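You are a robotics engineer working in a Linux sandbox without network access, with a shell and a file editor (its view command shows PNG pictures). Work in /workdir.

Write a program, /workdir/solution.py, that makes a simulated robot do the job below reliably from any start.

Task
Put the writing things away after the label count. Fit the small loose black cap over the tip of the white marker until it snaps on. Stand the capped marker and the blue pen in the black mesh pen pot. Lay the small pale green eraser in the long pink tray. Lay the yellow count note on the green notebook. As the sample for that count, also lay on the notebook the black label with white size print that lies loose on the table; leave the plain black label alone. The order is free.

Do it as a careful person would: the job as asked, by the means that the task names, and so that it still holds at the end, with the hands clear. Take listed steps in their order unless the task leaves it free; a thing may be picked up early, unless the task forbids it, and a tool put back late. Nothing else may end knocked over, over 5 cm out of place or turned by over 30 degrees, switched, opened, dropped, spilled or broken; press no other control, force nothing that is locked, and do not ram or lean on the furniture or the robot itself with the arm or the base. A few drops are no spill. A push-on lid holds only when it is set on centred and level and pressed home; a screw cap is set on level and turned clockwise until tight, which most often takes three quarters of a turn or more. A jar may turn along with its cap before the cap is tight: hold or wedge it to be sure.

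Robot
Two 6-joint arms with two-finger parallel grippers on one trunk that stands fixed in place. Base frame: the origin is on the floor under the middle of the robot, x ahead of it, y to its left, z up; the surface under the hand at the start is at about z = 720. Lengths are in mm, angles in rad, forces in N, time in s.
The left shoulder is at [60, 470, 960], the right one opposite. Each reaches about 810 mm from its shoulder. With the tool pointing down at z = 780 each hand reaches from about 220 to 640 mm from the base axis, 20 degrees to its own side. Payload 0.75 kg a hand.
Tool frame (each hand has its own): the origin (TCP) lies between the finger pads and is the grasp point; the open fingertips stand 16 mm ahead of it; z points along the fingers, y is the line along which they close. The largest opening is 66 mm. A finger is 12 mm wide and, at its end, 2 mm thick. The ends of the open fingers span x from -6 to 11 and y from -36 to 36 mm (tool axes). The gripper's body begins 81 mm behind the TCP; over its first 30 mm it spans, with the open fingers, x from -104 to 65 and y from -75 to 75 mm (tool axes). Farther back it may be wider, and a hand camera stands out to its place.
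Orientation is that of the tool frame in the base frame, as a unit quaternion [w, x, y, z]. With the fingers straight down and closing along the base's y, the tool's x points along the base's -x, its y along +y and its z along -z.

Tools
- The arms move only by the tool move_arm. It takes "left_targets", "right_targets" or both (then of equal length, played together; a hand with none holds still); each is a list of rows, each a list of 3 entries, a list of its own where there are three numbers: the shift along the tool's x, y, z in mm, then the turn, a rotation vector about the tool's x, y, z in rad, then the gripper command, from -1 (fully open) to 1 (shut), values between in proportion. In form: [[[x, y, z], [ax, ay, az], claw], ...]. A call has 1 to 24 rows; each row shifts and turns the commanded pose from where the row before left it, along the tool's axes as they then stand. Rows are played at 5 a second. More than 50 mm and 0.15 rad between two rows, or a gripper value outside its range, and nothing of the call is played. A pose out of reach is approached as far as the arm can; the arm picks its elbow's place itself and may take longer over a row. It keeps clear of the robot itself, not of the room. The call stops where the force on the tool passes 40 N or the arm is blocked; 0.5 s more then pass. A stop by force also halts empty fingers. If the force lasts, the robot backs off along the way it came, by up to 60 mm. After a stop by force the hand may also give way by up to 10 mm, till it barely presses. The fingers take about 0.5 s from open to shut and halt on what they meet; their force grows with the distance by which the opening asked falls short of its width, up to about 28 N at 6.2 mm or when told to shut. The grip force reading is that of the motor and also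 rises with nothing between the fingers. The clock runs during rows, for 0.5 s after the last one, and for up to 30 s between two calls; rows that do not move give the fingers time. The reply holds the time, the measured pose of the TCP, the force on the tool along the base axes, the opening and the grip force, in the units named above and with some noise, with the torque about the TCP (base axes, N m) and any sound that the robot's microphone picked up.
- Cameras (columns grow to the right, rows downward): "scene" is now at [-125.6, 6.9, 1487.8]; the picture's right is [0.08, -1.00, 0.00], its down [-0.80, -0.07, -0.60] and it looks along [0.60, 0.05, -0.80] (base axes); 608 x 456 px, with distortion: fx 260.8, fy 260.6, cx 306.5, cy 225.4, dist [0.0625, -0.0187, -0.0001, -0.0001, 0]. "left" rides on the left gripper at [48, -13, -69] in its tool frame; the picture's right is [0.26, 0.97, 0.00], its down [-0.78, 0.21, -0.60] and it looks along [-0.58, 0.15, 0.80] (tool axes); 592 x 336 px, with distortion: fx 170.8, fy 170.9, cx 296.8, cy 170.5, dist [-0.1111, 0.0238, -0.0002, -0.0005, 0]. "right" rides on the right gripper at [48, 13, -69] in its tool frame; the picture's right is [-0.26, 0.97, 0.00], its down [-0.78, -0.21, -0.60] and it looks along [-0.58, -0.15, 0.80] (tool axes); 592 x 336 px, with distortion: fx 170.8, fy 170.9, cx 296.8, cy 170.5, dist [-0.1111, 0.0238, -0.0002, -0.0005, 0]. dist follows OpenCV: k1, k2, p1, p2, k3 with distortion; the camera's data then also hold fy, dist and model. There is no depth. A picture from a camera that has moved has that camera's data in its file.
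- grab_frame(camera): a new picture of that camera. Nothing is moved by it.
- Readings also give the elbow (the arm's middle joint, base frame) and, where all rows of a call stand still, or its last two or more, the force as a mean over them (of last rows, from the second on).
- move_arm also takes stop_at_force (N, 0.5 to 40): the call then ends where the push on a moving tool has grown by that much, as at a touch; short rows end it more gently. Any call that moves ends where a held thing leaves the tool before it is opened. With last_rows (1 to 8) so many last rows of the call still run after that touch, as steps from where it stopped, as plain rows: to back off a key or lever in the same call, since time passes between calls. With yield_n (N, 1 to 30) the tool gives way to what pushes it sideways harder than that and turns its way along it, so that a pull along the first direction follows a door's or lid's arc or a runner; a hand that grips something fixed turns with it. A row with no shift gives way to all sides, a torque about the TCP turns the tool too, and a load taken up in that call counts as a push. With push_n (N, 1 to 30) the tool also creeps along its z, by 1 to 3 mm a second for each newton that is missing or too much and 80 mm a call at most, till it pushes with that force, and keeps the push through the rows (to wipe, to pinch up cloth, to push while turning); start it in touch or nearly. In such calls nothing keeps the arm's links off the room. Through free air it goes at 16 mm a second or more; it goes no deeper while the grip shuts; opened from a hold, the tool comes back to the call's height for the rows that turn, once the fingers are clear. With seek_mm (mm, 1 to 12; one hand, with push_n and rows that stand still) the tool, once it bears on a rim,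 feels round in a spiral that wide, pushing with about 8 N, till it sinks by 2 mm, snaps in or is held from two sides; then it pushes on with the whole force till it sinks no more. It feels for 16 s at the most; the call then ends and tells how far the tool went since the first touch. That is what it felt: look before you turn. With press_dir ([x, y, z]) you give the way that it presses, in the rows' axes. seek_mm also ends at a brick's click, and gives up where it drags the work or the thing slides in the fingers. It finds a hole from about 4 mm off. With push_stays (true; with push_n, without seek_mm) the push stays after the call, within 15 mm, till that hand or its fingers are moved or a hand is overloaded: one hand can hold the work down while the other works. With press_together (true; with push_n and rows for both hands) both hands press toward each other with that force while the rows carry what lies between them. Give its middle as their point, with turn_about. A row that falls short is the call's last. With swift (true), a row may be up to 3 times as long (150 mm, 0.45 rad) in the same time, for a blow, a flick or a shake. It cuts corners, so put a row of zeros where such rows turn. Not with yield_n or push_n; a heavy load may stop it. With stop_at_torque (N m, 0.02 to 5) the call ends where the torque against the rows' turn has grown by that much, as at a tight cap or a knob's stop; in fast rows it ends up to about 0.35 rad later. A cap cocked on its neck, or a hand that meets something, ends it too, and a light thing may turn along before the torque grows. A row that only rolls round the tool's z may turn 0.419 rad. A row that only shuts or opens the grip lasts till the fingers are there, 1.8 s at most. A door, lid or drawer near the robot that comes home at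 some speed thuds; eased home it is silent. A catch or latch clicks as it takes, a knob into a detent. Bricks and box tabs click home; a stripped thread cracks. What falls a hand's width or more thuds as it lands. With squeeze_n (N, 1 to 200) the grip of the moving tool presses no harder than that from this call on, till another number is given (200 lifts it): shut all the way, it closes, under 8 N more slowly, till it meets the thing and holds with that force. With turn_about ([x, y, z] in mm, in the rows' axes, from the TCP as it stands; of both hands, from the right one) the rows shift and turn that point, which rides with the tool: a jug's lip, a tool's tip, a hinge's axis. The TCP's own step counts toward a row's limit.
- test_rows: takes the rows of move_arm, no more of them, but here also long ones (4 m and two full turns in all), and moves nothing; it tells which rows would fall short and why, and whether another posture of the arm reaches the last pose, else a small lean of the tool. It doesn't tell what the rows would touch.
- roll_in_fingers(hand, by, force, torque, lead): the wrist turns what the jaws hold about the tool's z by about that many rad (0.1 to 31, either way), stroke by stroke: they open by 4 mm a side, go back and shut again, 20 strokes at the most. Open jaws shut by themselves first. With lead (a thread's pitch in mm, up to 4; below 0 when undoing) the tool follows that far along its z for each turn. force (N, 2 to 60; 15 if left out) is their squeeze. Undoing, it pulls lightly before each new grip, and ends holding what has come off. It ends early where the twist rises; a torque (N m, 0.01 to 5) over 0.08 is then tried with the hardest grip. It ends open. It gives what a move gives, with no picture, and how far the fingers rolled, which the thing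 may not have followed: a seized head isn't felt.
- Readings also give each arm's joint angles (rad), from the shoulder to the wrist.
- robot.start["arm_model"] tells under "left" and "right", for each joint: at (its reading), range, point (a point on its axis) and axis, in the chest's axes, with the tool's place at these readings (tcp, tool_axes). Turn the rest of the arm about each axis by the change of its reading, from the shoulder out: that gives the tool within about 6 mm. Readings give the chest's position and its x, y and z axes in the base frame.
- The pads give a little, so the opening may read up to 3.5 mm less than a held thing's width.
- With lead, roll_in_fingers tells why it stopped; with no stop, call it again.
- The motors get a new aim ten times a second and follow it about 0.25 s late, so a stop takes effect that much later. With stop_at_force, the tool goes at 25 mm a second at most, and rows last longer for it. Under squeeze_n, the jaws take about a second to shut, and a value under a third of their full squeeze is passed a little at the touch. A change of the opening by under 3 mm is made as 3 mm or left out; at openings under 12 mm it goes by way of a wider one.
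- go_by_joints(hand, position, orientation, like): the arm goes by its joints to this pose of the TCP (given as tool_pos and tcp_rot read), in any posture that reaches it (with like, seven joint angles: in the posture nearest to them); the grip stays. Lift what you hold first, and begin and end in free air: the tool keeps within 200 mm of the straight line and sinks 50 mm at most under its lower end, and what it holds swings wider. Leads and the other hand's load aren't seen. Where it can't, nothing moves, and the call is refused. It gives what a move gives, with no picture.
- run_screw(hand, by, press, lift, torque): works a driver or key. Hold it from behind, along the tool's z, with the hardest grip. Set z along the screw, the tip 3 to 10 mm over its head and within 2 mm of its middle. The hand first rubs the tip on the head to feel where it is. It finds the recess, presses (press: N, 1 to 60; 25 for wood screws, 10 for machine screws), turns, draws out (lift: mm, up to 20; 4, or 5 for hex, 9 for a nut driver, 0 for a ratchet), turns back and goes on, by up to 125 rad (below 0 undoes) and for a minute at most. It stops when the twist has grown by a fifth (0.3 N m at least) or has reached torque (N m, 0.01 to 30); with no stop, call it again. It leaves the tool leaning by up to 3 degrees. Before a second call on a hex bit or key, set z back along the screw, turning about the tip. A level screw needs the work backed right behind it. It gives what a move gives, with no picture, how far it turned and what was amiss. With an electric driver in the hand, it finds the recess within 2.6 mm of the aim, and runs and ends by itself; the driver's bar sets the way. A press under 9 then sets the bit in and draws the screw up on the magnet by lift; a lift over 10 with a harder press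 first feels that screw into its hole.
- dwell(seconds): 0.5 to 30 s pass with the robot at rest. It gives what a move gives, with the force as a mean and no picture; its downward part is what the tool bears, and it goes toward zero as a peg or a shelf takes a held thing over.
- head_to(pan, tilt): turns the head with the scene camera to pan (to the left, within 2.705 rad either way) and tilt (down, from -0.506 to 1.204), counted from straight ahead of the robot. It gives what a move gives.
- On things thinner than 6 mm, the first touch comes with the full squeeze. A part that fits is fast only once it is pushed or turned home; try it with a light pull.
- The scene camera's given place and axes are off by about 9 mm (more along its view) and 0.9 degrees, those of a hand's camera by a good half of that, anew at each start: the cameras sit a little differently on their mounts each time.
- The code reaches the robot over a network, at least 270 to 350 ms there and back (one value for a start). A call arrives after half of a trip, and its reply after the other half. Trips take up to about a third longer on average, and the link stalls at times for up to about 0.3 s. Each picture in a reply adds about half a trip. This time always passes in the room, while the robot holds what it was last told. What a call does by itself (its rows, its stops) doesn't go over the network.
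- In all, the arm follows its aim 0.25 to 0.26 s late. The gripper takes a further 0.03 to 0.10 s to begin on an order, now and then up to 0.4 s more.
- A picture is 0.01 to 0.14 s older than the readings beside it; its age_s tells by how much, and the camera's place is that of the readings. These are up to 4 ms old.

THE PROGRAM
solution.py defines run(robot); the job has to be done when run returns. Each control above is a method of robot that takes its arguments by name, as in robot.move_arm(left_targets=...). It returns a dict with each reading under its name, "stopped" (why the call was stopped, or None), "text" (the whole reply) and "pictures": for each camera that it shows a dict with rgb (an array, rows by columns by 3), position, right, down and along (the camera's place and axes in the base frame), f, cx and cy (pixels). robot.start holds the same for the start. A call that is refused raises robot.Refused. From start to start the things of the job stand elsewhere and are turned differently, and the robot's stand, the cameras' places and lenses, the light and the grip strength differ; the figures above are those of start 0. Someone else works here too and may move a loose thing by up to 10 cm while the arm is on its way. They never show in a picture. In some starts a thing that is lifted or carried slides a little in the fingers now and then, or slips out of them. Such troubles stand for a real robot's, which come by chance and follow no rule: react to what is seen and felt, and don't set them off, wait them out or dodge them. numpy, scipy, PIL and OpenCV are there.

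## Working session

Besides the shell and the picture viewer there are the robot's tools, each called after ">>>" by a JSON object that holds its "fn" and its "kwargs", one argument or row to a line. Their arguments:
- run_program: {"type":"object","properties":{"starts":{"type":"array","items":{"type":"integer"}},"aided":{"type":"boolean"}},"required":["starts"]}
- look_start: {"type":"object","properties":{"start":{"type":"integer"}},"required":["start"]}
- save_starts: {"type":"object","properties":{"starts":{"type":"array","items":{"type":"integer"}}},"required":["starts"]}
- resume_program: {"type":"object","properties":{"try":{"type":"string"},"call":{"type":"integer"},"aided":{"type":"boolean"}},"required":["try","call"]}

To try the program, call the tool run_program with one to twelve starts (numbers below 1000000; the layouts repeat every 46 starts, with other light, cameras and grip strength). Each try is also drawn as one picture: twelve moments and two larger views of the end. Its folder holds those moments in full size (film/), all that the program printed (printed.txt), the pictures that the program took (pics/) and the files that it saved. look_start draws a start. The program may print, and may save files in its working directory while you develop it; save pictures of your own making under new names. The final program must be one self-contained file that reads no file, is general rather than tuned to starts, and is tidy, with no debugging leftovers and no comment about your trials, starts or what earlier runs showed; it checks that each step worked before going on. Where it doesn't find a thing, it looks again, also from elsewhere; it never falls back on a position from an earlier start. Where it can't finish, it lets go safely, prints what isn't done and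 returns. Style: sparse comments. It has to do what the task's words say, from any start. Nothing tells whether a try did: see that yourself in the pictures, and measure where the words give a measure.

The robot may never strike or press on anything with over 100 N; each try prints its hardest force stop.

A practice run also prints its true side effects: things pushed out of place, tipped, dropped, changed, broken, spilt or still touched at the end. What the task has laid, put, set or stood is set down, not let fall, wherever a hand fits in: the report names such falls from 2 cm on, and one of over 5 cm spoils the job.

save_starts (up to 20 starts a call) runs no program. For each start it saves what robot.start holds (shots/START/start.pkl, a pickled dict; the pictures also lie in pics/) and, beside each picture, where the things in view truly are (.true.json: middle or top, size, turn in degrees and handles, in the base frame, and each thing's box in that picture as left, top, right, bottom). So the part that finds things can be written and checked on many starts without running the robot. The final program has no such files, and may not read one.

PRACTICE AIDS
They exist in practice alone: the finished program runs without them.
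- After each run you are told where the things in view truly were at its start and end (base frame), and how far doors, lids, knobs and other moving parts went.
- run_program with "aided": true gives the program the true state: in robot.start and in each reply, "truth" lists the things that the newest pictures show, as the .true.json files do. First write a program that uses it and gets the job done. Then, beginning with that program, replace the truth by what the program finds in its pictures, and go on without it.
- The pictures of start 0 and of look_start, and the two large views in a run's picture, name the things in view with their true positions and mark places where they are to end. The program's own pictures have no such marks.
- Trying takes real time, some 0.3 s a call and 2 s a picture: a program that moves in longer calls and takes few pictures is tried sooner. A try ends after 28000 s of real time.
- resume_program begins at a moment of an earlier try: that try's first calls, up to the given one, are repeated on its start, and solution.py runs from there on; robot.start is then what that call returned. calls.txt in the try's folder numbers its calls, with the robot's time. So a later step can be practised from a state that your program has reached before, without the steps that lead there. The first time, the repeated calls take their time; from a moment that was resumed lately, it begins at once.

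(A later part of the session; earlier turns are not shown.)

```bash
cd /workdir; cat src/p1_geo.py src/p2_arm.py
```

```text
"""Tidy the writing things after the label count.

Both arms are first calibrated against the table from their own pictures. All
poses are then true base-frame poses of the point between the fingertips.
"""
import collections
import contextlib
import copy
import functools
import itertools

import cv2
import numpy as np
from scipy.ndimage import map_coordinates
from scipy.optimize import least_squares
from scipy.spatial import cKDTree
from scipy.spatial.transform import Rotation

TABLE = 720.0
OPEN = 66.0
TIP = np.array([3.4, 0.0, 16.0])  # between the fingertips, in the tool frame
BODY = 97.0  # from the fingertips back to the gripper's body
X, Y, Z = np.eye(3)


class Trouble(Exception):
    """A step did not work out."""


class Blocked(Trouble):
    """A step is out of reach, or there is no room for it yet."""


# ---------------------------------------------------------------- geometry

def norm(v):
    return float(np.linalg.norm(v))


def unit(v):
    return np.asarray(v, float) / max(norm(v), 1e-9)


def rot(v):
    return cv2.Rodrigues(np.asarray(v, float))[0]


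def rotvec(R):
    return Rotation.from_matrix(R).as_rotvec()


def heading(angle):
    return np.array([np.cos(angle), np.sin(angle), 0.0])


def bearing(v):
    return float(np.arctan2(v[1], v[0]))


def level(v):
    return np.array([v[0], v[1], 0.0])


def at_height(p, z):
    return np.array([p[0], p[1], z], float)


def downward(yaw=0.0, lean=0.0, toward=0.0):
    """Fingers down, turned by yaw, then leaning to point toward a bearing."""
    return rot(lean * np.cross(heading(toward), Z)) @ rot(yaw * Z) @ np.diag([-1.0, 1.0, -1.0])


def frame(x, z):
    """Axes with the first along x and the last as near to z as can be."""
    y = unit(np.cross(z, x))
    return np.c_[unit(x), y, np.cross(unit(x), y)]


def corners(xs, ys, zs):
    return np.array(list(itertools.product(xs, ys, zs)), float)


def ramp(x, low, high):
    return np.clip((x - low) / (high - low), 0, 1)


def turn_onto(a, b):
    axis = np.cross(a, b)
    return rot(unit(axis) * np.arctan2(norm(axis), np.dot(a, b)))


class View:
    """A picture with its camera's lens and pose."""

    def __init__(self, pic):
        self.rgb = pic["rgb"]
        self.p = np.array(pic["position"], float)
        u, _, vt = np.linalg.svd(np.array([pic["right"], pic["down"], pic["along"]], float).T)
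        self.R = u @ vt
        self.f = np.array([pic["f"], pic.get("fy", pic["f"])], float)
        self.c = np.array([pic["cx"], pic["cy"]], float)
        self.dist = np.array(pic.get("dist", np.zeros(5)), float)
        self.clear = np.ones(self.rgb.shape[:2], np.uint8)

    def within(self, p, R):
        """The same picture, with its pose told in another frame."""
        view = copy.copy(self)
        view.p, view.R, view.colours, view.light = R.T @ (self.p - p), R.T @ self.R, self.colours, self.light
        return view

    def distort(self, n):
        k1, k2, p1, p2, k3 = self.dist
        x, y = n[..., 0], n[..., 1]
        r2 = x * x + y * y
        g = 1 + np.minimum(r2, 6) * (k1 + np.minimum(r2, 6) * (k2 + np.minimum(r2, 6) * k3))
        return np.stack([x * g + 2 * p1 * x * y + p2 * (r2 + 2 * x * x),
                         y * g + p1 * (r2 + 2 * y * y) + 2 * p2 * x * y], -1)

    def project(self, points):
        q = (np.asarray(points, float) - self.p) @ self.R
        n = np.clip(q[..., :2] / np.maximum(q[..., 2:], 1e-3), -20, 20)
        return self.distort(n) * self.f + self.c

    def ray(self, uv):
        t = (np.asarray(uv, float) - self.c) / self.f
        n = t.copy()
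        for _ in range(20):
            n += 0.8 * (t - self.distort(n))
        return np.concatenate([n, np.ones_like(n[..., :1])], -1) @ self.R.T

    def sample(self, points, image=None, how=cv2.INTER_LINEAR):
        uv = self.project(points).astype(np.float32)
        return cv2.remap(self.rgb if image is None else image, uv[..., 0], uv[..., 1], how)

    def sees(self, points):
        return self.sample(points, self.clear, cv2.INTER_NEAREST) > 0

    def hide(self, pieces):
        """Mask what these convex bodies cover."""
        covered = np.zeros_like(self.clear)
        for piece in pieces:
            piece = piece[(piece - self.p) @ self.R[:, 2] > 5]
            if len(piece) > 2:
                outline = cv2.convexHull(np.clip(self.project(piece), -9999, 9999).astype(np.int32))
                cv2.fillConvexPoly(covered, outline, 1)
        self.clear[grow(covered, 2)] = 0

    def light(self):
        """The picture, smoothed, in units of the wood's brightness."""
        rgb = cv2.GaussianBlur(self.rgb.astype(np.float32), (0, 0), 0.7)
        wood = rgb[woody(rgb)][:, 0]
        return rgb / np.float32(np.clip(np.percentile(wood, 65), 110, 210) if len(wood) > 500 else 155)

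    def colours(self):
        """How well each pixel fits each colour."""
        r, g, b = np.moveaxis(self.light + np.float32(0.02), -1, 0)
        u, v = np.log(g / r), np.log(b / g)
        dark = ramp(np.maximum(r, b) - 0.5 * np.clip(u, -0.5, 0), 0.66, 0.46)
        grey = ramp(u + v, -0.85, -0.5) * ramp(u, -0.5, -0.36) * ramp(g, 0.85, 0.62)
        glare = ramp(u, -0.16, -0.08)
        return {"white": ramp(u, -0.26, -0.14) * ramp(u, 0.12, 0.04) * ramp(v, -0.36, -0.2) * ramp(g, 0.45, 0.65),
                "yellow": ramp(u, -0.38, -0.26) * ramp(u, 0.2, 0.08) * ramp(v - 0.28 * glare, -0.5, -0.8),
                "green": ramp(u, 0.08, 0.22) * ramp(v, -0.18, -0.3),
                "teal": ramp(u, 0.2, 0.35) * ramp(v, -0.3, -0.2) * ramp(v, 0.2, 0.1),
                "mint": ramp(u, -0.06, 0.07) * ramp(u, 0.38, 0.28) * ramp(v, -0.36, -0.24)
                * ramp(v, 0.15, 0.05) * ramp(g, 0.4, 0.6),
                "blue": ramp(u, -0.25, -0.05) * ramp(v, 0.08, 0.25),
                "pink": ramp(u, -0.45, -0.62) * ramp(v, -0.15, 0.05),
                "black": np.maximum(dark, grey) * ramp(u, 0.3, 0.15),
                "wood": ramp(u, -0.2, -0.32) * ramp(v, -0.15, -0.3) * ramp(r, 0.2, 0.35)}


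def woody(rgb):
    r, g, b = np.moveaxis(rgb.astype(np.float32), -1, 0)
    return (r > 1.17 * g + 3) & (g > 1.06 * b) & (r > 35)


def grid(x0, x1, y0, y1, step, z=TABLE):
    x, y = np.meshgrid(np.arange(x0, x1, step), np.arange(y0, y1, step), indexing="ij")
    return np.stack([x, y, np.full(x.shape, float(z))], -1)


def disc(radius):
    return cv2.getStructuringElement(cv2.MORPH_ELLIPSE, (2 * int(radius) + 1,) * 2)


def grow(mask, radius):
    return cv2.dilate(mask.astype(np.uint8), disc(radius)) > 0


def shrink(mask, radius):
    return cv2.erode(mask.astype(np.uint8), disc(radius)) > 0


# ---------------------------------------------------------------- arms

def finger_pieces(width, length=BODY):
    """Corners of convex pieces of both fingers, in the fingertip frame."""
    cuts = [b for b in (0, 15, 30, 45, 60, BODY) if b <= length]
    return [np.array([[x, side * (width / 2 + min(y, 42)), -b] for b in ends
                      for x in (-5.1 - 0.33 * b, 5.1 + 0.21 * b)
                      for y in (0.09 * b, 1 + 0.42 * b + 1.1 * max(0, b - 30))])
            for side in (-1, 1) for ends in zip(cuts, cuts[1:])]


def hand_pieces(width):
    """Fingers, camera, rail, motor and wrist."""
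    return finger_pieces(width) + [corners((20, 62), (-28, 28), (-78, -135)),
                                   corners((-33, 15), (-76, 76), (-BODY, -150)),
                                   corners((-119, -30), (-28, 28), (-BODY, -185)),
                                   corners((-55, 50), (-50, 50), (-135, -240))]


@functools.lru_cache(None)
def hand_points(width):
    """Points spread through the hand, in the fingertip frame."""
    cloud = []
    for piece in hand_pieces(width):
        t = np.linspace(0, 1, 3 if np.ptp(piece, axis=0).max() < 70 else 6)
        mix = np.c_[1 - t, t]
        cloud.append(np.einsum("ai,bj,ck,ijkd->abcd", mix, mix, mix, piece.reshape(2, 2, 2, 3)).reshape(-1, 3))
    return np.vstack(cloud)


class Arm:
    """Kinematics, error model and motion of one arm."""

    # joint offsets, shift and turn of the base and of the tool, sag of four joints
    SPREAD = np.r_[[0.03] * 6, [3.0] * 3, [0.01] * 3, [1.0] * 3, [0.008] * 3, 0.002, 0.003, 0.01, 0.01]
    # how far a joint trails its aim, going up and going down
    FRICTION = [[0.003, -0.006, 0.002, 0.002, 0.002, 0.002], [-0.003, -0.04, -0.01, -0.002, -0.005, -0.002]]
    STIFFNESS = np.array([200.0, 160.0, 200.0, 80.0, 80.0, 80.0])  # N m / rad

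    def __init__(self, robot, side):
        self.robot, self.side = robot, side
        self.sign = 1 if side == "left" else -1
        model = robot.start["arm_model"][side]
        point, at = np.array(model["point"]), np.array(model["at"])
        self.shoulder = point[1] + robot.start["chest position"]
        upper = point[3] - point[1]
        self.links = norm(upper), norm(point[5] - point[3]), norm(np.array(model["tcp"]) - point[5])
        self.bend = np.arctan2(upper[:2] @ heading(-self.sign * at[0])[:2], upper[2]) - at[1]
        self.limits = np.array(model["range"])[[0, 1, 3, 4, 5, 6]]
        self.errors = np.zeros(len(self.SPREAD))
        self.senses = np.array([-self.sign, 1, 1, -self.sign, 1, -self.sign])
        self.partner, self.snapped, self.adrift = None, False, True
        self.take(robot.start)
        self.aim, self.goal = self.q.copy(), self.q.copy()
        self.drive, self.offset, self.lead = np.zeros(6), np.zeros(6), np.array(self.FRICTION)
        self.opening, self.load = self.width, None
        view = View(robot.start["pictures"][side])
        p, R = self.forward(self.q)
        self.given_mount = R.T @ (view.p - p), R.T @ view.R
        self.mount = self.given_mount[0] - TIP, self.given_mount[1]

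    def take(self, reply):
        q = np.array(reply[self.side + "_joint angles"])[[0, 1, 3, 4, 5, 6]] * self.senses
        p = self.forward(q)[0]
        J = np.array([self.forward(q + 1e-4 * step)[0] - p for step in np.eye(6)]).T / 1e-4
        self.q = q + np.linalg.pinv(J) @ (reply[self.side + "_tool_pos"] - p)
        self.width = reply[self.side + "_grip_width"]
        self.grip = reply[self.side + "_grasp_force"]
        self.force = np.array(reply[self.side + "_force"])
        self.snapped |= "heard: snap" in reply["text"]
        self.reply = reply

    def forward(self, q):
        base = rot(q[0] * Z)
        fore = base @ rot((q[1] + q[2]) * Y)
        R = fore @ rot(q[3] * Z) @ rot(q[4] * Y) @ rot(q[5] * Z)
        upper = base @ [np.sin(q[1] + self.bend), 0, np.cos(q[1] + self.bend)]
        return self.shoulder + self.links[0] * upper + self.links[1] * fore[:, 2] + self.links[2] * R[:, 2], R

    def inverse(self, p, R, near=None):
        """Joints for a pose as the motors read it, and the reach left over."""
        a, b, c = self.links
        w = p - c * R[:, 2] - self.shoulder
        d = min(norm(w), a + b - 1e-3)
        elbow = np.arccos(np.clip((d * d - a * a - b * b) / (2 * a * b), -1, 1))
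        upper = np.arctan2(norm(w[:2]), w[2]) - np.arctan2(b * np.sin(elbow), a + b * np.cos(elbow))
        M = (rot(bearing(w) * Z) @ rot((upper + elbow) * Y)).T @ R
        wrist = np.array([np.arctan2(M[1, 2], M[0, 2]), np.arccos(np.clip(M[2, 2], -1, 1)),
                          np.arctan2(M[2, 1], -M[2, 0])])
        if near is not None:
            both = np.array([wrist, wrist * [1, -1, 1] + [np.pi, 0, np.pi]])
            both = (both - near[3:] + np.pi) % (2 * np.pi) - np.pi
            wrist = near[3:] + both[np.argmin(np.abs(both).sum(1))]
        return np.r_[bearing(w), upper - self.bend, elbow + self.bend, wrist], a + b - norm(w)

    def pose(self, q=None, errors=None):
        """True pose of the fingertips at these joint readings."""
        q = self.q if q is None else q
        e = self.errors if errors is None else errors
        fore = q[1] + q[2]
        hand = 0.9 * (np.sin(fore) * np.cos(q[4]) + np.cos(fore) * np.sin(q[4]) * np.cos(q[3]))
        load = np.array([7 * np.sin(q[1] + self.bend) + 4 * np.sin(fore) + hand, 4 * np.sin(fore) + hand,
                         -0.9 * np.sin(fore) * np.sin(q[4]) * np.sin(q[3]),
                         0.9 * (np.sin(fore) * np.cos(q[4]) * np.cos(q[3]) + np.cos(fore) * np.sin(q[4]))])
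        p, R = self.forward(q + e[:6] + np.r_[0, e[18:] * (load - [8, 4, 0, 0]), 0])
        B = rot(e[9:12])
        return self.shoulder + e[6:9] + B @ (p + R @ (TIP + e[12:15]) - self.shoulder), B @ R @ rot(e[15:18])

    def solve(self, p, R, near=None, spare=4.0):
        """Joint readings that truly put the fingertips at this pose, or None."""
        rp, rR = p - R @ TIP, R
        for _ in range(4):
            q, left = self.inverse(rp, rR, near)
            if left < -40:
                return None
            near = q
            (tp, tR), (fp, fR) = self.pose(q), self.forward(q)
            rR = R @ tR.T @ fR
            rp = p + R @ tR.T @ (fp - tp)
        q, left = self.inverse(rp, rR, near)
        inside = np.all(q > self.limits[:, 0] + 0.06) and np.all(q < self.limits[:, 1] - 0.06)
        return q if inside and left > spare and q[4] > 0.2 else None

    def camera(self, q=None, errors=None):
        p, R = self.pose(q, errors)
        return p + R @ self.mount[0], R @ self.mount[1]

    def hold(self, thing):
        """Take this to be where the held thing is now."""
        p, R = self.pose()
        self.load = thing.at(R.T @ (thing.p - p), R.T @ thing.R)

    def held(self, q=None):
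        p, R = self.pose(q)
        return self.load.at(p + R @ self.load.p, R @ self.load.R)

    def pose_for(self, thing):
        """Pose of the hand that puts its load there."""
        R = thing.R @ self.load.R.T
        return thing.p - R @ self.load.p, R

    def pieces(self):
        p, R = self.pose()
        return [p + piece @ R.T for piece in hand_pieces(self.width)]

    def look(self):
        view = View(self.robot.grab_frame(camera=self.side)["pictures"][self.side])
        R = view.R @ self.given_mount[1].T
        view.q = self.q = self.inverse(view.p - R @ self.given_mount[0], R, self.q)[0]
        view.arm, view.width = self, self.width
        self.locate(view)
        return view

    def locate(self, view):
        """Give a picture of this hand its true pose, and mask the fingers in it."""
        view.p, view.R = self.camera(view.q)
        p, R = self.pose(view.q)
        view.clear[:] = 1
        links = [corners((-30, -5), side * (view.width / 2 + np.array([6, y])), (-55, -85))
                 for side in (-1, 1) for y in (40, 75)]
        view.hide([p + piece @ R.T for piece in finger_pieces(view.width, 60) + links])

    def rows(self, aims, openings):
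        rows, (p, R) = [], self.forward(self.aim)
        for q, opening in zip(aims, openings):
            p1, R1 = self.forward(q)
            claw = float(np.clip(1 - 2 * opening / OPEN, -1, 1))
            rows.append([(R.T @ (p1 - p)).tolist(), rotvec(R.T @ R1).tolist(), claw])
            p, R = p1, R1
        return rows

    def send(self, aims, openings=None, **options):
        """Command these joint aims. Returns why the call stopped, if it did."""
        openings = [self.opening] * len(aims) if openings is None else openings
        self.opening = openings[-1]
        steps = [(q, opening) for before, aim, opening in zip([self.aim] + list(aims), aims, openings)
                 for q in self.between(before, aim, 48.0, 0.145)]
        for k in range(0, len(steps), 24):
            aims, openings = zip(*steps[k:k + 24])
            reply = self.robot.move_arm(**{self.side + "_targets": self.rows(aims, openings)}, **options)
            self.take(reply)
            self.partner.take(reply)
            self.aim = aims[-1].copy()
            why = reply["stopped"] or ("out of reach" if "out of reach" in reply["text"] else None)
            if why:
                self.aim, self.drive, self.adrift = self.q.copy(), np.zeros(6), True
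                self.resync()
                return why
        return None

    def anchor(self):
        """Rows are relative: make sure, in free air, that they start from the aim that is assumed here."""
        p, R = self.forward(self.aim)
        turn = np.roll(Rotation.from_matrix(R).as_quat(), 1)
        with contextlib.suppress(self.robot.Refused):
            self.take(self.robot.go_by_joints(hand=self.side, position=p.tolist(), orientation=turn.tolist(),
                                              like=list(self.reply[self.side + "_joint angles"])))
            self.adrift = False

    def resync(self):
        """Plan on from where the arm really is."""
        self.goal, self.offset = self.q.copy(), np.clip(self.aim - self.q, *self.lead[::-1])

    def follow(self, path, rest=1, push=None, **options):
        """Go along a path of joint vectors, leading each joint by its friction."""
        aims, before, start = [], self.goal, self.q.copy()
        for q in path:
            way = np.where(abs(q - before) > 0.0005, np.sign(q - before), self.drive)
            self.offset = np.where(way != self.drive, np.where(way > 0, *self.lead), self.offset)
            self.drive, before = way, q
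            aims.append(q + self.offset + (0 if push is None else self.leaning(push, q)))
        self.goal = path[-1].copy()
        why = self.send(aims + aims[-1:] * rest, **options)
        if push is None and not why:
            lag = np.clip(self.aim - self.q, -0.08, 0.08)
            known = ((self.q - start) * self.drive > 0.003) | ((self.goal - self.q) * self.drive > 0.001)
            self.offset = np.where(known, lag, self.offset)
            if norm(level(self.pose()[0] - self.shoulder)) > 330:  # shoulder and elbow also sag
                ways = np.array([self.drive > 0, self.drive < 0])
                self.lead[:, 1:3] = np.where(known & ways, lag, self.lead)[:, 1:3]
        return why

    def between(self, q0, q1, step=30.0, turn=0.115):
        for n in itertools.count(1):
            path = np.linspace(q0, q1, n + 1)
            poses = [self.forward(q) for q in path]
            if all(norm(a[0] - b[0]) < step and np.trace(a[1].T @ b[1]) > 1 + 2 * np.cos(turn)
                   for a, b in zip(poses, poses[1:])):
                return list(path[1:])

    def straight(self, p, R=None, step=25.0, start=None):
        """Joint path along a straight line, or None."""
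        q = self.goal if start is None else start
        p0, R0 = self.pose(q)
        turn = rotvec(R0.T @ (R0 if R is None else R))
        n = int(max(norm(p - p0) / step, norm(turn) / 0.09)) + 1
        path = []
        for t in np.arange(1, n + 1) / n:
            q = self.solve(p0 + t * (p - p0), R0 @ rot(t * turn), q, spare=0.5)
            if q is None:
                return None
            path.append(q)
        return path

    def line(self, p, R=None, step=25.0, **options):
        path = self.straight(np.asarray(p, float), R, step)
        if path is None:
            raise Trouble(f"the {self.side} hand can't reach")
        return self.follow(path, **options)

    def jacobian(self, q):
        p, R = self.pose(q)
        moved = [self.pose(q + 1e-4 * step) for step in np.eye(6)]
        return np.array([np.r_[p1 - p, rotvec(R1 @ R.T)] for p1, R1 in moved]).T / 1e-4

    def settle(self, within=0.8, tries=4, slack=Z, roll=0.03):
        """Nudge the fingertips onto the goal, sparing the joints that stick most."""
        goal = self.goal.copy()
        p1, R1 = self.pose(goal)
        care = np.eye(6) * ([1.0] * 3 + [45.0] * 3)
        care[:3, :3] -= 0.7 * np.outer(slack, slack)
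        care[3:, 3:] += (1.2 / roll - 45) * np.outer(R1[:, 0], R1[:, 0])
        for k in range(tries + 1):
            p, R = self.pose()
            miss = care @ np.r_[p1 - p, rotvec(R1 @ R.T)]
            if norm(miss[:3]) < within and norm(miss[3:]) < 1.2 or k == tries:
                break
            J, options = care @ self.jacobian(self.q), []
            for used in itertools.product((0, 1), repeat=3):
                used = np.r_[used, 1, 1, 1]
                step = np.linalg.solve((J * used).T @ (J * used) + 200 * np.eye(6), (J * used).T @ miss)
                turning = used[:3] * np.where(step * self.drive < 0, 1, 0.1)[:3]
                options.append((norm(J @ step - miss) + turning @ [0.3, 3.0, 1.2], len(options), step))
            step = min(options)[2]
            step[abs(step) < 0.0012] = 0
            self.goal, self.offset = self.q.copy(), self.aim - self.q
            if self.follow([self.q + step]):
                return False
        self.goal, self.offset = goal, self.aim - goal
        return norm(miss[:3]) < 2 * within

    def leaning(self, force, q):
        """Change of the joint aims that pushes with this force and moves nothing."""
        return self.jacobian(q)[:3].T @ force / 1000 / self.STIFFNESS

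    def press(self, force, steps=3, **options):
        step = self.leaning(force, self.q)
        return self.send([self.aim + step * min(k / steps, 1) for k in range(1, steps + 2)], **options)

    def lift_off(self, height=8.0):
        """Rise by the shoulder alone, so that nothing drags while it sticks."""
        rise = np.array([0, -1, 0, 0, 0.5, 0]) * height / norm((self.pose()[0] - self.shoulder)[:2])
        self.goal = self.q.copy()
        self.offset = np.where(np.arange(6) == 1, self.aim - self.q, np.clip(self.aim - self.q, *self.lead[::-1]))
        for _ in range(4):
            z = self.pose()[0][2]
            self.follow([self.goal + rise * k / 3 for k in (1, 2, 3)])
            self.goal = self.q.copy()
            if self.pose()[0][2] > z + 0.4 * height:
                break

    def fingers(self, opening, steps=1, rest=2, **options):
        openings = list(np.linspace(min(self.width, OPEN), opening, steps + 1)[1:]) + [opening] * rest
        return self.send([self.aim] * len(openings), openings, **options)
```

```bash
cd /workdir; cat src/p4_things.py src/p5_desk.py
```

```text
# ---------------------------------------------------------------- things

def rod(colour, *profile):
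    """A round part along x, from pairs of place and radius."""
    ring = np.linspace(0, 2 * np.pi, 24, endpoint=False)
    return colour, np.array([[x, r * np.cos(a), r * np.sin(a)] for x, r in profile for a in ring])


def block(colour, *size):
    return colour, corners(*[(-s / 2, s / 2) for s in size])


SHAPES = {
    "marker": [rod("white", (-64.5, 6.7), (38, 6.7)), rod("white", (38, 5.3), (47, 5.3), (57, 3.2)),
               rod("black", (57, 1.8), (64.5, 0.9))],
    "capped marker": [rod("white", (-64.5, 6.7), (38, 6.7)), rod("black", (38, 7), (71, 7))],
    "pen": [rod("blue", (-19, 4.8), (60, 4.8)), rod("black", (-56, 4.8), (-19, 4.8)),
            rod("white", (-71, 0.8), (-56, 3.8)), rod("white", (60, 2.3), (71, 2.3))],
    "cap": [rod("black", (-16.5, 7), (16.5, 7))],
    "pot": [rod("black", (-49, 40), (-43, 40)), rod("black", (46, 40), (49, 40))],
    "eraser": [block("mint", 23.5, 9.5, 7)],
    "note": [block("yellow", 45, 44, 0.6)],
    "label": [block("black", 25, 14, 0.6)],
    "notebook": [block("green", 150, 208, 13)],
    "tray": [block("pink", 420, 43, 11)],
}
FIXTURES = ("notebook", "tray", "pot")
# mixes of red, green and blue that drop at a part's edge
CONTRAST = {"white": (0, 0, 1), "yellow": (0, 1, -0.35), "green": (-1, 1, 0), "mint": (-0.6, 1, 0),
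            "blue": (-0.6, 0, 1), "pink": (0, -1, 1), "black": (-0.6, -0.4, 0)}
ON_TABLE = np.array([[15, 0, 0, 0, 0, 0], [0, 15, 0, 0, 0, 0], [0, 0, 0, 0, 0, 0.3]])


def outward(tangents):
    return tangents[:, ::-1] * [1, -1] / (np.linalg.norm(tangents, axis=1)[:, None] + 1e-9)


class Thing:
    """A body of convex parts at a pose."""

    def __init__(self, kind, p, R=np.eye(3), parts=None):
        self.kind, self.p, self.R = kind, np.asarray(p, float), R
        self.parts = parts or SHAPES[kind]
        points = np.vstack([points for _, points in self.parts])
        self.low, self.high = points.min(0), points.max(0)
        self.round, self.colour = len(points) > 8, self.parts[0][0]
        self.painted = np.vstack([points for colour, points in self.parts if colour == self.colour])
        self.match = self.score = 0.0

    @property
    def axis(self):
        return self.R[:, 0]

    @property
    def upright(self):
        return abs(self.axis[2]) > 0.9

    @property
    def merit(self):
        return self.match + 0.5 * self.score

    def at(self, p, R=None):
        thing = copy.copy(self)
        thing.p, thing.R = np.asarray(p, float), self.R if R is None else R
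        thing.match = thing.score = 0.0
        return thing

    def along(self, x):
        return self.p + x * self.axis

    @property
    def bottom(self):
        return float(np.vstack(self.pieces())[:, 2].min())

    def pieces(self):
        return [self.p + points @ self.R.T for _, points in self.parts]

    def distance(self, points):
        q = np.abs((points - self.p) @ self.R - (self.high + self.low) / 2)
        half = (self.high - self.low) / 2
        q = np.stack([q[..., 0], np.hypot(q[..., 1], q[..., 2])], -1) - half[:2] if self.round else q - half
        return np.linalg.norm(np.maximum(q, 0), axis=-1) + np.minimum(q.max(-1), 0)

    def outline(self, view):
        """Points of its silhouette in a view, with their outward normals and colours."""
        eye = (view.p - self.p) @ self.R
        facing = frame(np.clip(eye, self.low, self.high) - eye + 1e-6, (0.3, 0.5, 0.8))

        def flat(points):
            q = (points - eye) @ facing
            return np.float32(170 * q[:, 1:] / np.maximum(q[:, :1], 1e-3))

        hulls = [points[cv2.convexHull(flat(points), returnPoints=False).ravel()] for _, points in self.parts]
        for (colour, _), hull in zip(self.parts, hulls):
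            ring = np.vstack([hull, hull[:1]])
            arc = np.r_[0, np.cumsum(np.linalg.norm(np.diff(ring, axis=0), axis=1))]
            local = np.stack([np.interp(np.linspace(0, arc[-1], 500), arc, c) for c in ring.T], -1)
            here = view.project(self.p + local @ self.R.T)
            t = np.diff(here, axis=0)
            length = np.linalg.norm(t, axis=1) + 1e-9
            run = np.cumsum(length * np.all(abs(here[1:] - view.c) < view.c, 1))
            count = int(min(run[-1] / 2.5, 90))
            rows = np.searchsorted(run, (np.arange(count) + 0.5) * run[-1] / max(count, 1))
            beyond = flat(local[rows]) + outward(flat(local[rows + 1]) - flat(local[rows]))
            for (paint, _), other in zip(self.parts, hulls):
                nearer = norm(other.mean(0) - eye) < norm(hull.mean(0) - eye)
                if other is not hull and self.kind != "pot" and (paint == colour or nearer):
                    edge = flat(other)
                    free = np.array([cv2.pointPolygonTest(edge, spot, False) < 0 for spot in beyond.tolist()], bool)
                    rows, beyond = rows[free], beyond[free]
            yield colour, local[rows], here[rows], outward(t[rows])

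    def edges(self, view, reach):
        """Its outline's points, where the view shows the edge for each, and how clearly."""
        found = []
        for colour, local, here, normals in self.outline(view):
            steps = np.arange(-reach, reach + 0.1, 0.25)
            probe = (here[:, None] + steps[:, None] * normals[:, None]).astype(np.float32)
            if len(probe):
                def read(image, shift, how=cv2.INTER_LINEAR):
                    return cv2.remap(image, (probe + shift * normals[:, None]).astype(np.float32), None, how)
                drop = (read(view.light, -0.9) - read(view.light, 0.9)) @ CONTRAST[colour]
                clear = read(view.clear, 0, cv2.INTER_NEAREST) > 0
                drop *= clear * (0.3 + 0.7 * read(view.colours[colour], -1.8))
                best = np.argmax(drop * (1 - 0.4 * (steps / reach) ** 2), 1)
                rows = np.flatnonzero(clear[:, abs(steps) < 2.1].all(1))
                found.append((local[rows], probe[rows, best[rows]], normals[rows],
                              ramp(drop[rows, best[rows]], 0.015, 0.06)))
        return [np.concatenate(column) for column in zip(*found)] if found else None

    def moved(self, step):
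        return self.at(self.p + step[:3], rot(step[3:]) @ self.R)

    def fit(self, views, freedom=ON_TABLE, reaches=(6, 4, 2.5)):
        """The thing, moved onto its outline in the views. Rows of freedom are likely shifts and turns."""
        def shown(x):
            return list(zip(views, itertools.repeat(self.moved(x @ freedom))))

        x, match = fit_outlines(shown, len(freedom), reaches)
        thing = self.moved(x @ freedom)
        thing.match = match
        return thing

    def fit_either_way(self, views):
        """Like fit, but a lying stick is also tried end for end."""
        guesses = [self]
        if len(self.parts) > 1 and not self.upright:
            ends = self.painted[:, 0].min() + self.painted[:, 0].max()
            guesses.append(self.at(self.along(ends), rot(np.pi * Z) @ self.R))
        return max((guess.fit(views) for guess in guesses), key=lambda thing: thing.match)


def fit_outlines(shown, count, reaches):
    """Unknowns x, each about 1 in size, that put the things of shown(x) on the edges in their views; and how well."""
    def misses(x):
        pairs = itertools.compress(shown(x), visible)
        return np.concatenate([((view.project(thing.p + local @ thing.R.T) - spots) * normals).sum(1)
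                               for (view, thing), (local, spots, normals, _) in zip(pairs, seen)])

    x = np.zeros(count)
    for reach in reaches:
        edges = [thing.edges(view, reach) for view, thing in shown(x)]
        visible = [bool(found) and len(found[0]) > 0 for found in edges]
        seen = list(itertools.compress(edges, visible))
        if not seen:
            return np.zeros(count), 0.0
        clearly = np.concatenate([found[3] for found in seen])
        for _ in range(4):
            r = misses(x)
            J = np.array([misses(x + 0.01 * d) - r for d in np.eye(count)]).T / 0.01
            w = clearly / (1 + (3.5 * r / reach) ** 2)
            x = x - np.linalg.solve((J.T * w) @ J + np.eye(count), (J.T * w) @ r + x)
    return x, float(np.sum(clearly * np.exp(-(misses(x) / 1.6) ** 2)) / max(len(clearly), 12))


def box(xs, ys, zs):
    low, high = np.array([xs, ys, zs], float).T
    return Thing("box", (low + high) / 2, parts=[block("black", *(high - low))])


def top_view(views, points, colours, unseen=0.0):
    """Share of some colours at these points, the nearer and steeper views counting more."""
    total, weight = 1e-12 * unseen, 1e-12
    for view in views:
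        rays = view.p - points
        w = view.sees(points) * np.maximum(rays[..., 2], 0) ** 3 / np.sum(rays * rays, -1) ** 2.25
        share = view.sample(points, np.max([view.colours[colour] for colour in colours], 0))
        total, weight = total + w * share, weight + w
    return (total / weight).astype(np.float32)


def search(model, views, area, step, others=()):
    """Places in an area where the model, turned about the vertical, shows its colour; the best first."""
    size = model.high[1] if model.upright else norm(model.high[:2] - model.low[:2]) / 2
    half = int((size + 9) / step)
    bounds = np.add(area, np.array([-1, 1, -1, 1]) * half * step)
    layers = []
    for z in model.p[2] + (np.array([0.9, 0, -0.9]) * model.high[0] if model.upright else np.zeros(1)):
        points = grid(*bounds, step, z)
        taken = np.any([other.distance(points) < 3 for other in others], 0)
        layers.append(top_view(views, points, [model.colour]) * ~taken)
    ground = top_view(views, points, {"wood", "yellow", "pink", "green", "teal"} - {model.colour}, 0.8)
    ground[taken | (model.kind in FIXTURES)] = 1
    turns = np.linspace(0, np.pi, 1 if model.upright else int(np.clip(size / 1.7, 12, 48)), endpoint=False)
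    scores = []
    for turn in turns:
        flat = (model.painted @ (rot(turn * Z) @ model.R).T)[:, 1::-1] / step + half
        body = np.zeros((2 * half + 1,) * 2, np.float32)
        cv2.fillConvexPoly(body, cv2.convexHull(np.int32(8 * flat)), 1, shift=3)
        rim = np.float32(grow(body, 8 / step) & ~grow(body, 2 / step))
        scores.append(cv2.filter2D(np.mean(layers, 0), -1, body / body.sum() - rim / rim.sum())
                      * ramp(cv2.filter2D(ground, -1, rim / rim.sum()), 0.45, 0.8))
    scores = np.array(scores)[:, half:-half, half:-half]
    best, points = scores.max(0), points[half:-half, half:-half]
    for _ in range(4):
        i, j = np.unravel_index(best.argmax(), best.shape)
        yield float(best[i, j]), model.at(at_height(points[i, j], model.p[2]),
                                          rot(turns[scores[:, i, j].argmax()] * Z) @ model.R)
        best[np.linalg.norm(points - points[i, j], axis=-1) < 12 + size / 2] = -1


def resting(kind, floor=TABLE, upright=False):
    """A model of a thing as it rests on a surface."""
    thing = Thing(kind, np.zeros(3), frame(Z, X) if upright else np.eye(3))
    return thing.at((floor - thing.bottom) * Z)


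# ---------------------------------------------------------------- the desk

DECK = box((-200, 182), (-600, 600), (600, 845))  # the robot's own, with the margin that it keeps
# fingertip position, then yaw, lean and its bearing in degrees, for the left hand; the right one mirrors it
SURVEY = [(300, 250, 870, 0, 0, 0), (380, 100, 870, -50, 10, -50), (300, 40, 860, -110, 25, -80),
          (330, 0, 870, 60, 10, -70), (380, 60, 860, 100, 35, -60), (290, 160, 900, 50, 15, 100),
          (400, 150, 870, -10, 0, 0)]
PARK = (240, 470, 960, 0, 0, 0)


def station(arm, place):
    mirror = np.array([1, arm.sign, 1, arm.sign, 1, arm.sign])
    return (mirror * place)[:3].astype(float), downward(*np.radians(mirror * place)[3:])


def around(p, within):
    return np.repeat(p[:2], 2) + within * np.array([-1, 1, -1, 1])


def best_views(views, thing, count=4):
    def sight(view):
        seen = view.sees(np.vstack(thing.pieces())[None]).mean()
        return (0.1 + seen) * (view.p[2] - TABLE) / norm(view.p - thing.p) ** 2
    return sorted(views, key=sight)[-count:]


class Desk:
    """What lies where, and how the hands get about."""

    def __init__(self, robot):
        self.robot = robot
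        self.arms = self.left, self.right = Arm(robot, "left"), Arm(robot, "right")
        self.left.partner, self.right.partner = self.right, self.left
        self.things, self.fixed, self.leave = {}, [DECK], []
        self.doubt, self.dice = 0.0, np.random.default_rng(0)  # to vary the choices after a failure
        self.near = self.back = self.end = self.head = self.last_view = None

    def look(self, arm=None, focus=None):
        """A picture in which the robot is masked; with a focus, only its parts that could hide that point."""
        view = arm.look() if arm else View(self.robot.grab_frame(camera="scene")["pictures"]["scene"])
        if not arm and self.head:
            view.p, view.R = self.head
        self.mask(view, arm, np.inf if focus is None else norm(focus - view.p) + 25)
        view.hands = {each: each.pose() for each in self.arms}
        self.last_view = view
        return view

    def mask(self, view, arm, depth=np.inf):
        view.hide([corners((x, x + 60), (y, y + 60), (833,)) for x in (-20, 40, 100) for y in range(-600, 600, 60)])
        view.hide([piece for other in self.arms if other is not arm for piece in other.pieces()
                   if norm(piece.mean(0) - view.p) < depth])

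    def swing(self, arm, place):
        arm.follow(arm.between(arm.goal, arm.solve(*station(arm, place))), rest=2)

    def survey(self):
        """Calibrate on the table, and learn where it ends and where the clutter begins."""
        self.robot.head_to(pan=0.0, tilt=0.98)
        for arm in self.arms:
            arm.anchor()
            arm.opening = OPEN
            self.swing(arm, PARK)
        views = [self.look()]
        for arm in self.arms:
            own = []
            for place in SURVEY:
                self.swing(arm, place)
                own.append(arm.look())
            self.swing(arm, PARK)
            fit_mount(arm, own)
            for view in own:
                arm.locate(view)
                self.mask(view, arm)
            views += own
        calibrate(self.arms, views)
        self.head = views[0].p, views[0].R
        self.measure(views)
        return views

    def measure(self, views):
        points = grid(120, 720, -520, 200, 4)
        wood = np.median(top_view(views, points, ["wood"]), 1) > 0.5
        _, labels, stats, _ = cv2.connectedComponentsWithStats(np.uint8(top_view(views, points, ["teal"]) > 0.5))
        if len(stats) < 2 or not wood.any():
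            raise Trouble("the table wasn't recognised")
        mat = points[labels == 1 + stats[1:, 4].argmax()]
        self.near = points[wood.argmax(), 0, 0]
        self.back = min(np.percentile(mat[:, 0], 2), self.near + 325)
        strip = grid(self.near + 20, self.back, 200, 640, 4)
        bare = np.mean(top_view(views, strip, ["wood", "green"]) > 0.5, 0) > 0.25
        self.end = strip[0, np.flatnonzero(np.r_[True, bare[1:]])[-1], 1]
        self.fence(np.percentile(mat[:, 1], 98))

    def fence(self, left):
        """Keep out of the tubs and bags that stand behind and beside the cutting mat."""
        self.fixed += [box((self.back + 10, 1100), (left + 220, 600), (TABLE, TABLE + 74)),
                       box((self.back + 75, 1100), (-900, 600), (TABLE, TABLE + 74)),
                       box((self.back + 30, 1100), (-900, left - 130), (TABLE, TABLE + 103)),
                       box((self.back + 110, 1100), (-900, left - 40), (TABLE, TABLE + 280))]

    def obstacles(self, ignore=()):
        return self.fixed + [thing for name, thing in self.things.items() if name not in ignore]

    def clearance(self, arm, width, ignore=(), alone=False, bare=False):
        """A function that tells the room around the hand and its load at a pose."""
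        obstacles, other = [thing for thing in self.obstacles(ignore) if thing.high[2] > 1], arm.partner
        p, R = station(other, PARK) if alone else other.pose()
        partner = cKDTree(p + hand_points(round(other.width)) @ R.T)
        hand = hand_points(round(width))
        upper = np.flatnonzero(hand[:, 2] < -25)
        if arm.load and not bare:
            ends = np.vstack(arm.load.pieces())
            hand = np.vstack([hand, ends[::3], np.linspace(arm.load.along(arm.load.low[0]),
                                                           arm.load.along(arm.load.high[0]), 12)])

        def room(p, R):
            points = p + hand @ R.T
            return min(points[upper, 2].min() - TABLE, partner.query(points, distance_upper_bound=60)[0].min() - 8,
                       *(thing.distance(points).min() for thing in obstacles))
        return room

    def choose(self, arm, options, width, ignore=(), via=(45 * Z,), **how):
        """Of (cost, position, orientation) the cheapest that has reach and room, also when shifted by via."""
        room, best = self.clearance(arm, width, ignore, **how), (np.inf, None)
        options = [(cost + self.doubt * self.dice.random(), p, R) for cost, p, R in options]
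        for cost, p, R in sorted(options, key=lambda option: option[0]):
            if cost > best[0]:
                break
            if norm(level(p - 216 * R[:, 2] - arm.shoulder)) > 600:
                continue
            q = arm.solve(p, R)
            if q is None or any(arm.solve(p + shift, R, q) is None for shift in via):
                continue
            gap = min(room(p + t * shift, R) for shift in via for t in np.linspace(0, 1, 2 + int(norm(shift) / 25)))
            cost += 12 * ramp(gap, 18, 3) ** 2 + 4 * ramp(q[1], 1.06, 1.16) + 3 * ramp(q[4], 0.5, 0.2)
            cost += 4 * ramp(abs(q[5]), 2.6, 3.0) + 8 * ramp(abs(q[3]), 1.8, 2.6)
            if gap > 3 and cost < best[0]:
                best = cost, (p, R)
        if best[1] is None:
            raise Blocked(f"no room or reach for the {arm.side} hand")
        return best[1]

    def travel(self, arm, p, R, ignore=(), **options):
        """Go to a pose by the lowest way that has room."""
        goal = arm.solve(np.asarray(p, float), R)
        if goal is None:
            raise Blocked(f"the {arm.side} hand can't reach")
        room = self.clearance(arm, max(arm.opening, arm.width), ignore)

        def raised(q, z):
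            p, R = arm.pose(q)
            inward = unit(level(arm.shoulder - p))
            paths = (arm.straight(at_height(p + pull * inward, max(z, p[2])), R, 30, q) for pull in (0, 30, 70, 120))
            return next(filter(None, paths), [q])

        def margin(path):
            poses = [arm.pose(q) for q in path]
            return min(min(room(p, R), arm.held(q).bottom - TABLE + 10 if arm.load else 99)
                       for (p, R), q in zip(poses, path))

        ways = []
        for z in TABLE + np.array([40, 70, 110, 150, 190, 240, 290]):
            up, down = raised(arm.goal, z), raised(goal, z)[::-1]
            across = arm.between(up[-1], down[0])
            ways.append((margin(across), len(ways), up + up[-1:] + across + down + [goal]))
            if ways[-1][0] > 22:
                break
        gap, _, path = max(ways)
        if gap < 3:
            raise Blocked(f"no free way for the {arm.side} hand")
        self.check(arm, arm.follow(path, **options))

    def check(self, arm, why=None):
        if why:
            raise Trouble(f"the {arm.side} arm stopped: {why}")

    def visit(self, arm, place):
        p, R = station(arm, place)
        if self.clearance(arm, max(arm.opening, arm.width))(p, R) < 15:
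            raise Blocked(f"no room for the {arm.side} hand")
        self.travel(arm, p, R)

    def park(self, arm):
        if norm(arm.pose()[0] - station(arm, PARK)[0]) > 30:
            self.visit(arm, PARK)
        if arm.adrift:
            arm.anchor()

    def find(self, kind, views, area=None, floor=TABLE, upright=False, ignore=()):
        """The best fit of a thing in an area of the bare table or another floor, or None."""
        model = resting(kind, floor, upright)
        zone = np.array([self.near + 12, self.back + 50, -620, self.end - 10])
        if area is not None:
            zone = np.c_[np.maximum(zone[::2], area[::2]), np.minimum(zone[1::2], area[1::2])].ravel()
        ignore = (kind, *ignore) + (() if kind in ("label", "cap") else ("note",))
        others = self.leave + [thing for name, thing in self.things.items() if name not in ignore]
        fits = []
        for score, guess in search(model, views, zone, 4 if kind in FIXTURES else 2, others):
            if score > 0.1:
                fits.append(guess.fit_either_way(best_views(views, guess)))
                fits[-1].score = score
        return max((fit for fit in fits if fit.merit > (0.55 if kind in FIXTURES else 0.68)),
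                   key=lambda fit: fit.merit, default=None)

    def refind(self, kind, views, within=125):
        """Look for a thing around where it was. Tells how far it has moved."""
        old = self.things[kind]
        new = old.fit_either_way(views)
        if new.match < 0.75:
            found = self.find(kind, views, around(old.p, within), old.bottom, old.upright)
            if found and (found.match > new.match + 0.08 or new.match < 0.45):
                new = found
            elif new.match < 0.45:
                raise Trouble(f"the {kind} isn't where it was")
        self.things[kind] = new
        return norm(new.p - old.p) + 0.5 * new.high[0] * norm(new.axis - old.axis)

    def approach(self, arm, kind, grips, width, rise=42.0, via=()):
        """Bring the open fingers over a thing, and return the pose for the grip."""
        for _ in range(4):
            old = self.things[kind]
            p, R = self.choose(arm, grips(old), width, [kind], (rise * Z, *via))
            arm.opening = width
            self.travel(arm, p + rise * Z, R)
            if self.refind(kind, [self.look(arm)]) < 7:
                new = self.things[kind]
                turn = new.R @ old.R.T
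                return new.p + turn @ (p - old.p), turn @ R
        raise Trouble(f"the {kind} keeps moving")

    def lower(self, arm, p, R, last=9.0):
        self.check(arm, arm.line(p + last * Z, R, step=12))
        arm.settle(1.0)
        self.check(arm, arm.line(p, R, step=4))
        arm.settle(1.0, tries=2)
        if arm.pose()[0][2] > p[2] + 4:
            raise Trouble(f"something is under the {arm.side} hand")


def leaning_grips(p, closing, pitches, rolls=(0,), both_ways=True):
    """Options for fingertips just over p that close along a level direction."""
    for flip, pitch, roll in itertools.product((1, -1) if both_ways else (1,), np.radians(pitches), np.radians(rolls)):
        R = frame(flip * np.cross(closing, -Z), -Z) @ rot(roll * X) @ rot(pitch * Y)
        low_corner = -7 * R[2, 0] * level(R[:, 0]) - 5 * (abs(np.sin(pitch)) + abs(np.sin(roll))) * Z
        yield 6 * abs(pitch) + 25 * abs(roll), p - low_corner, R
```

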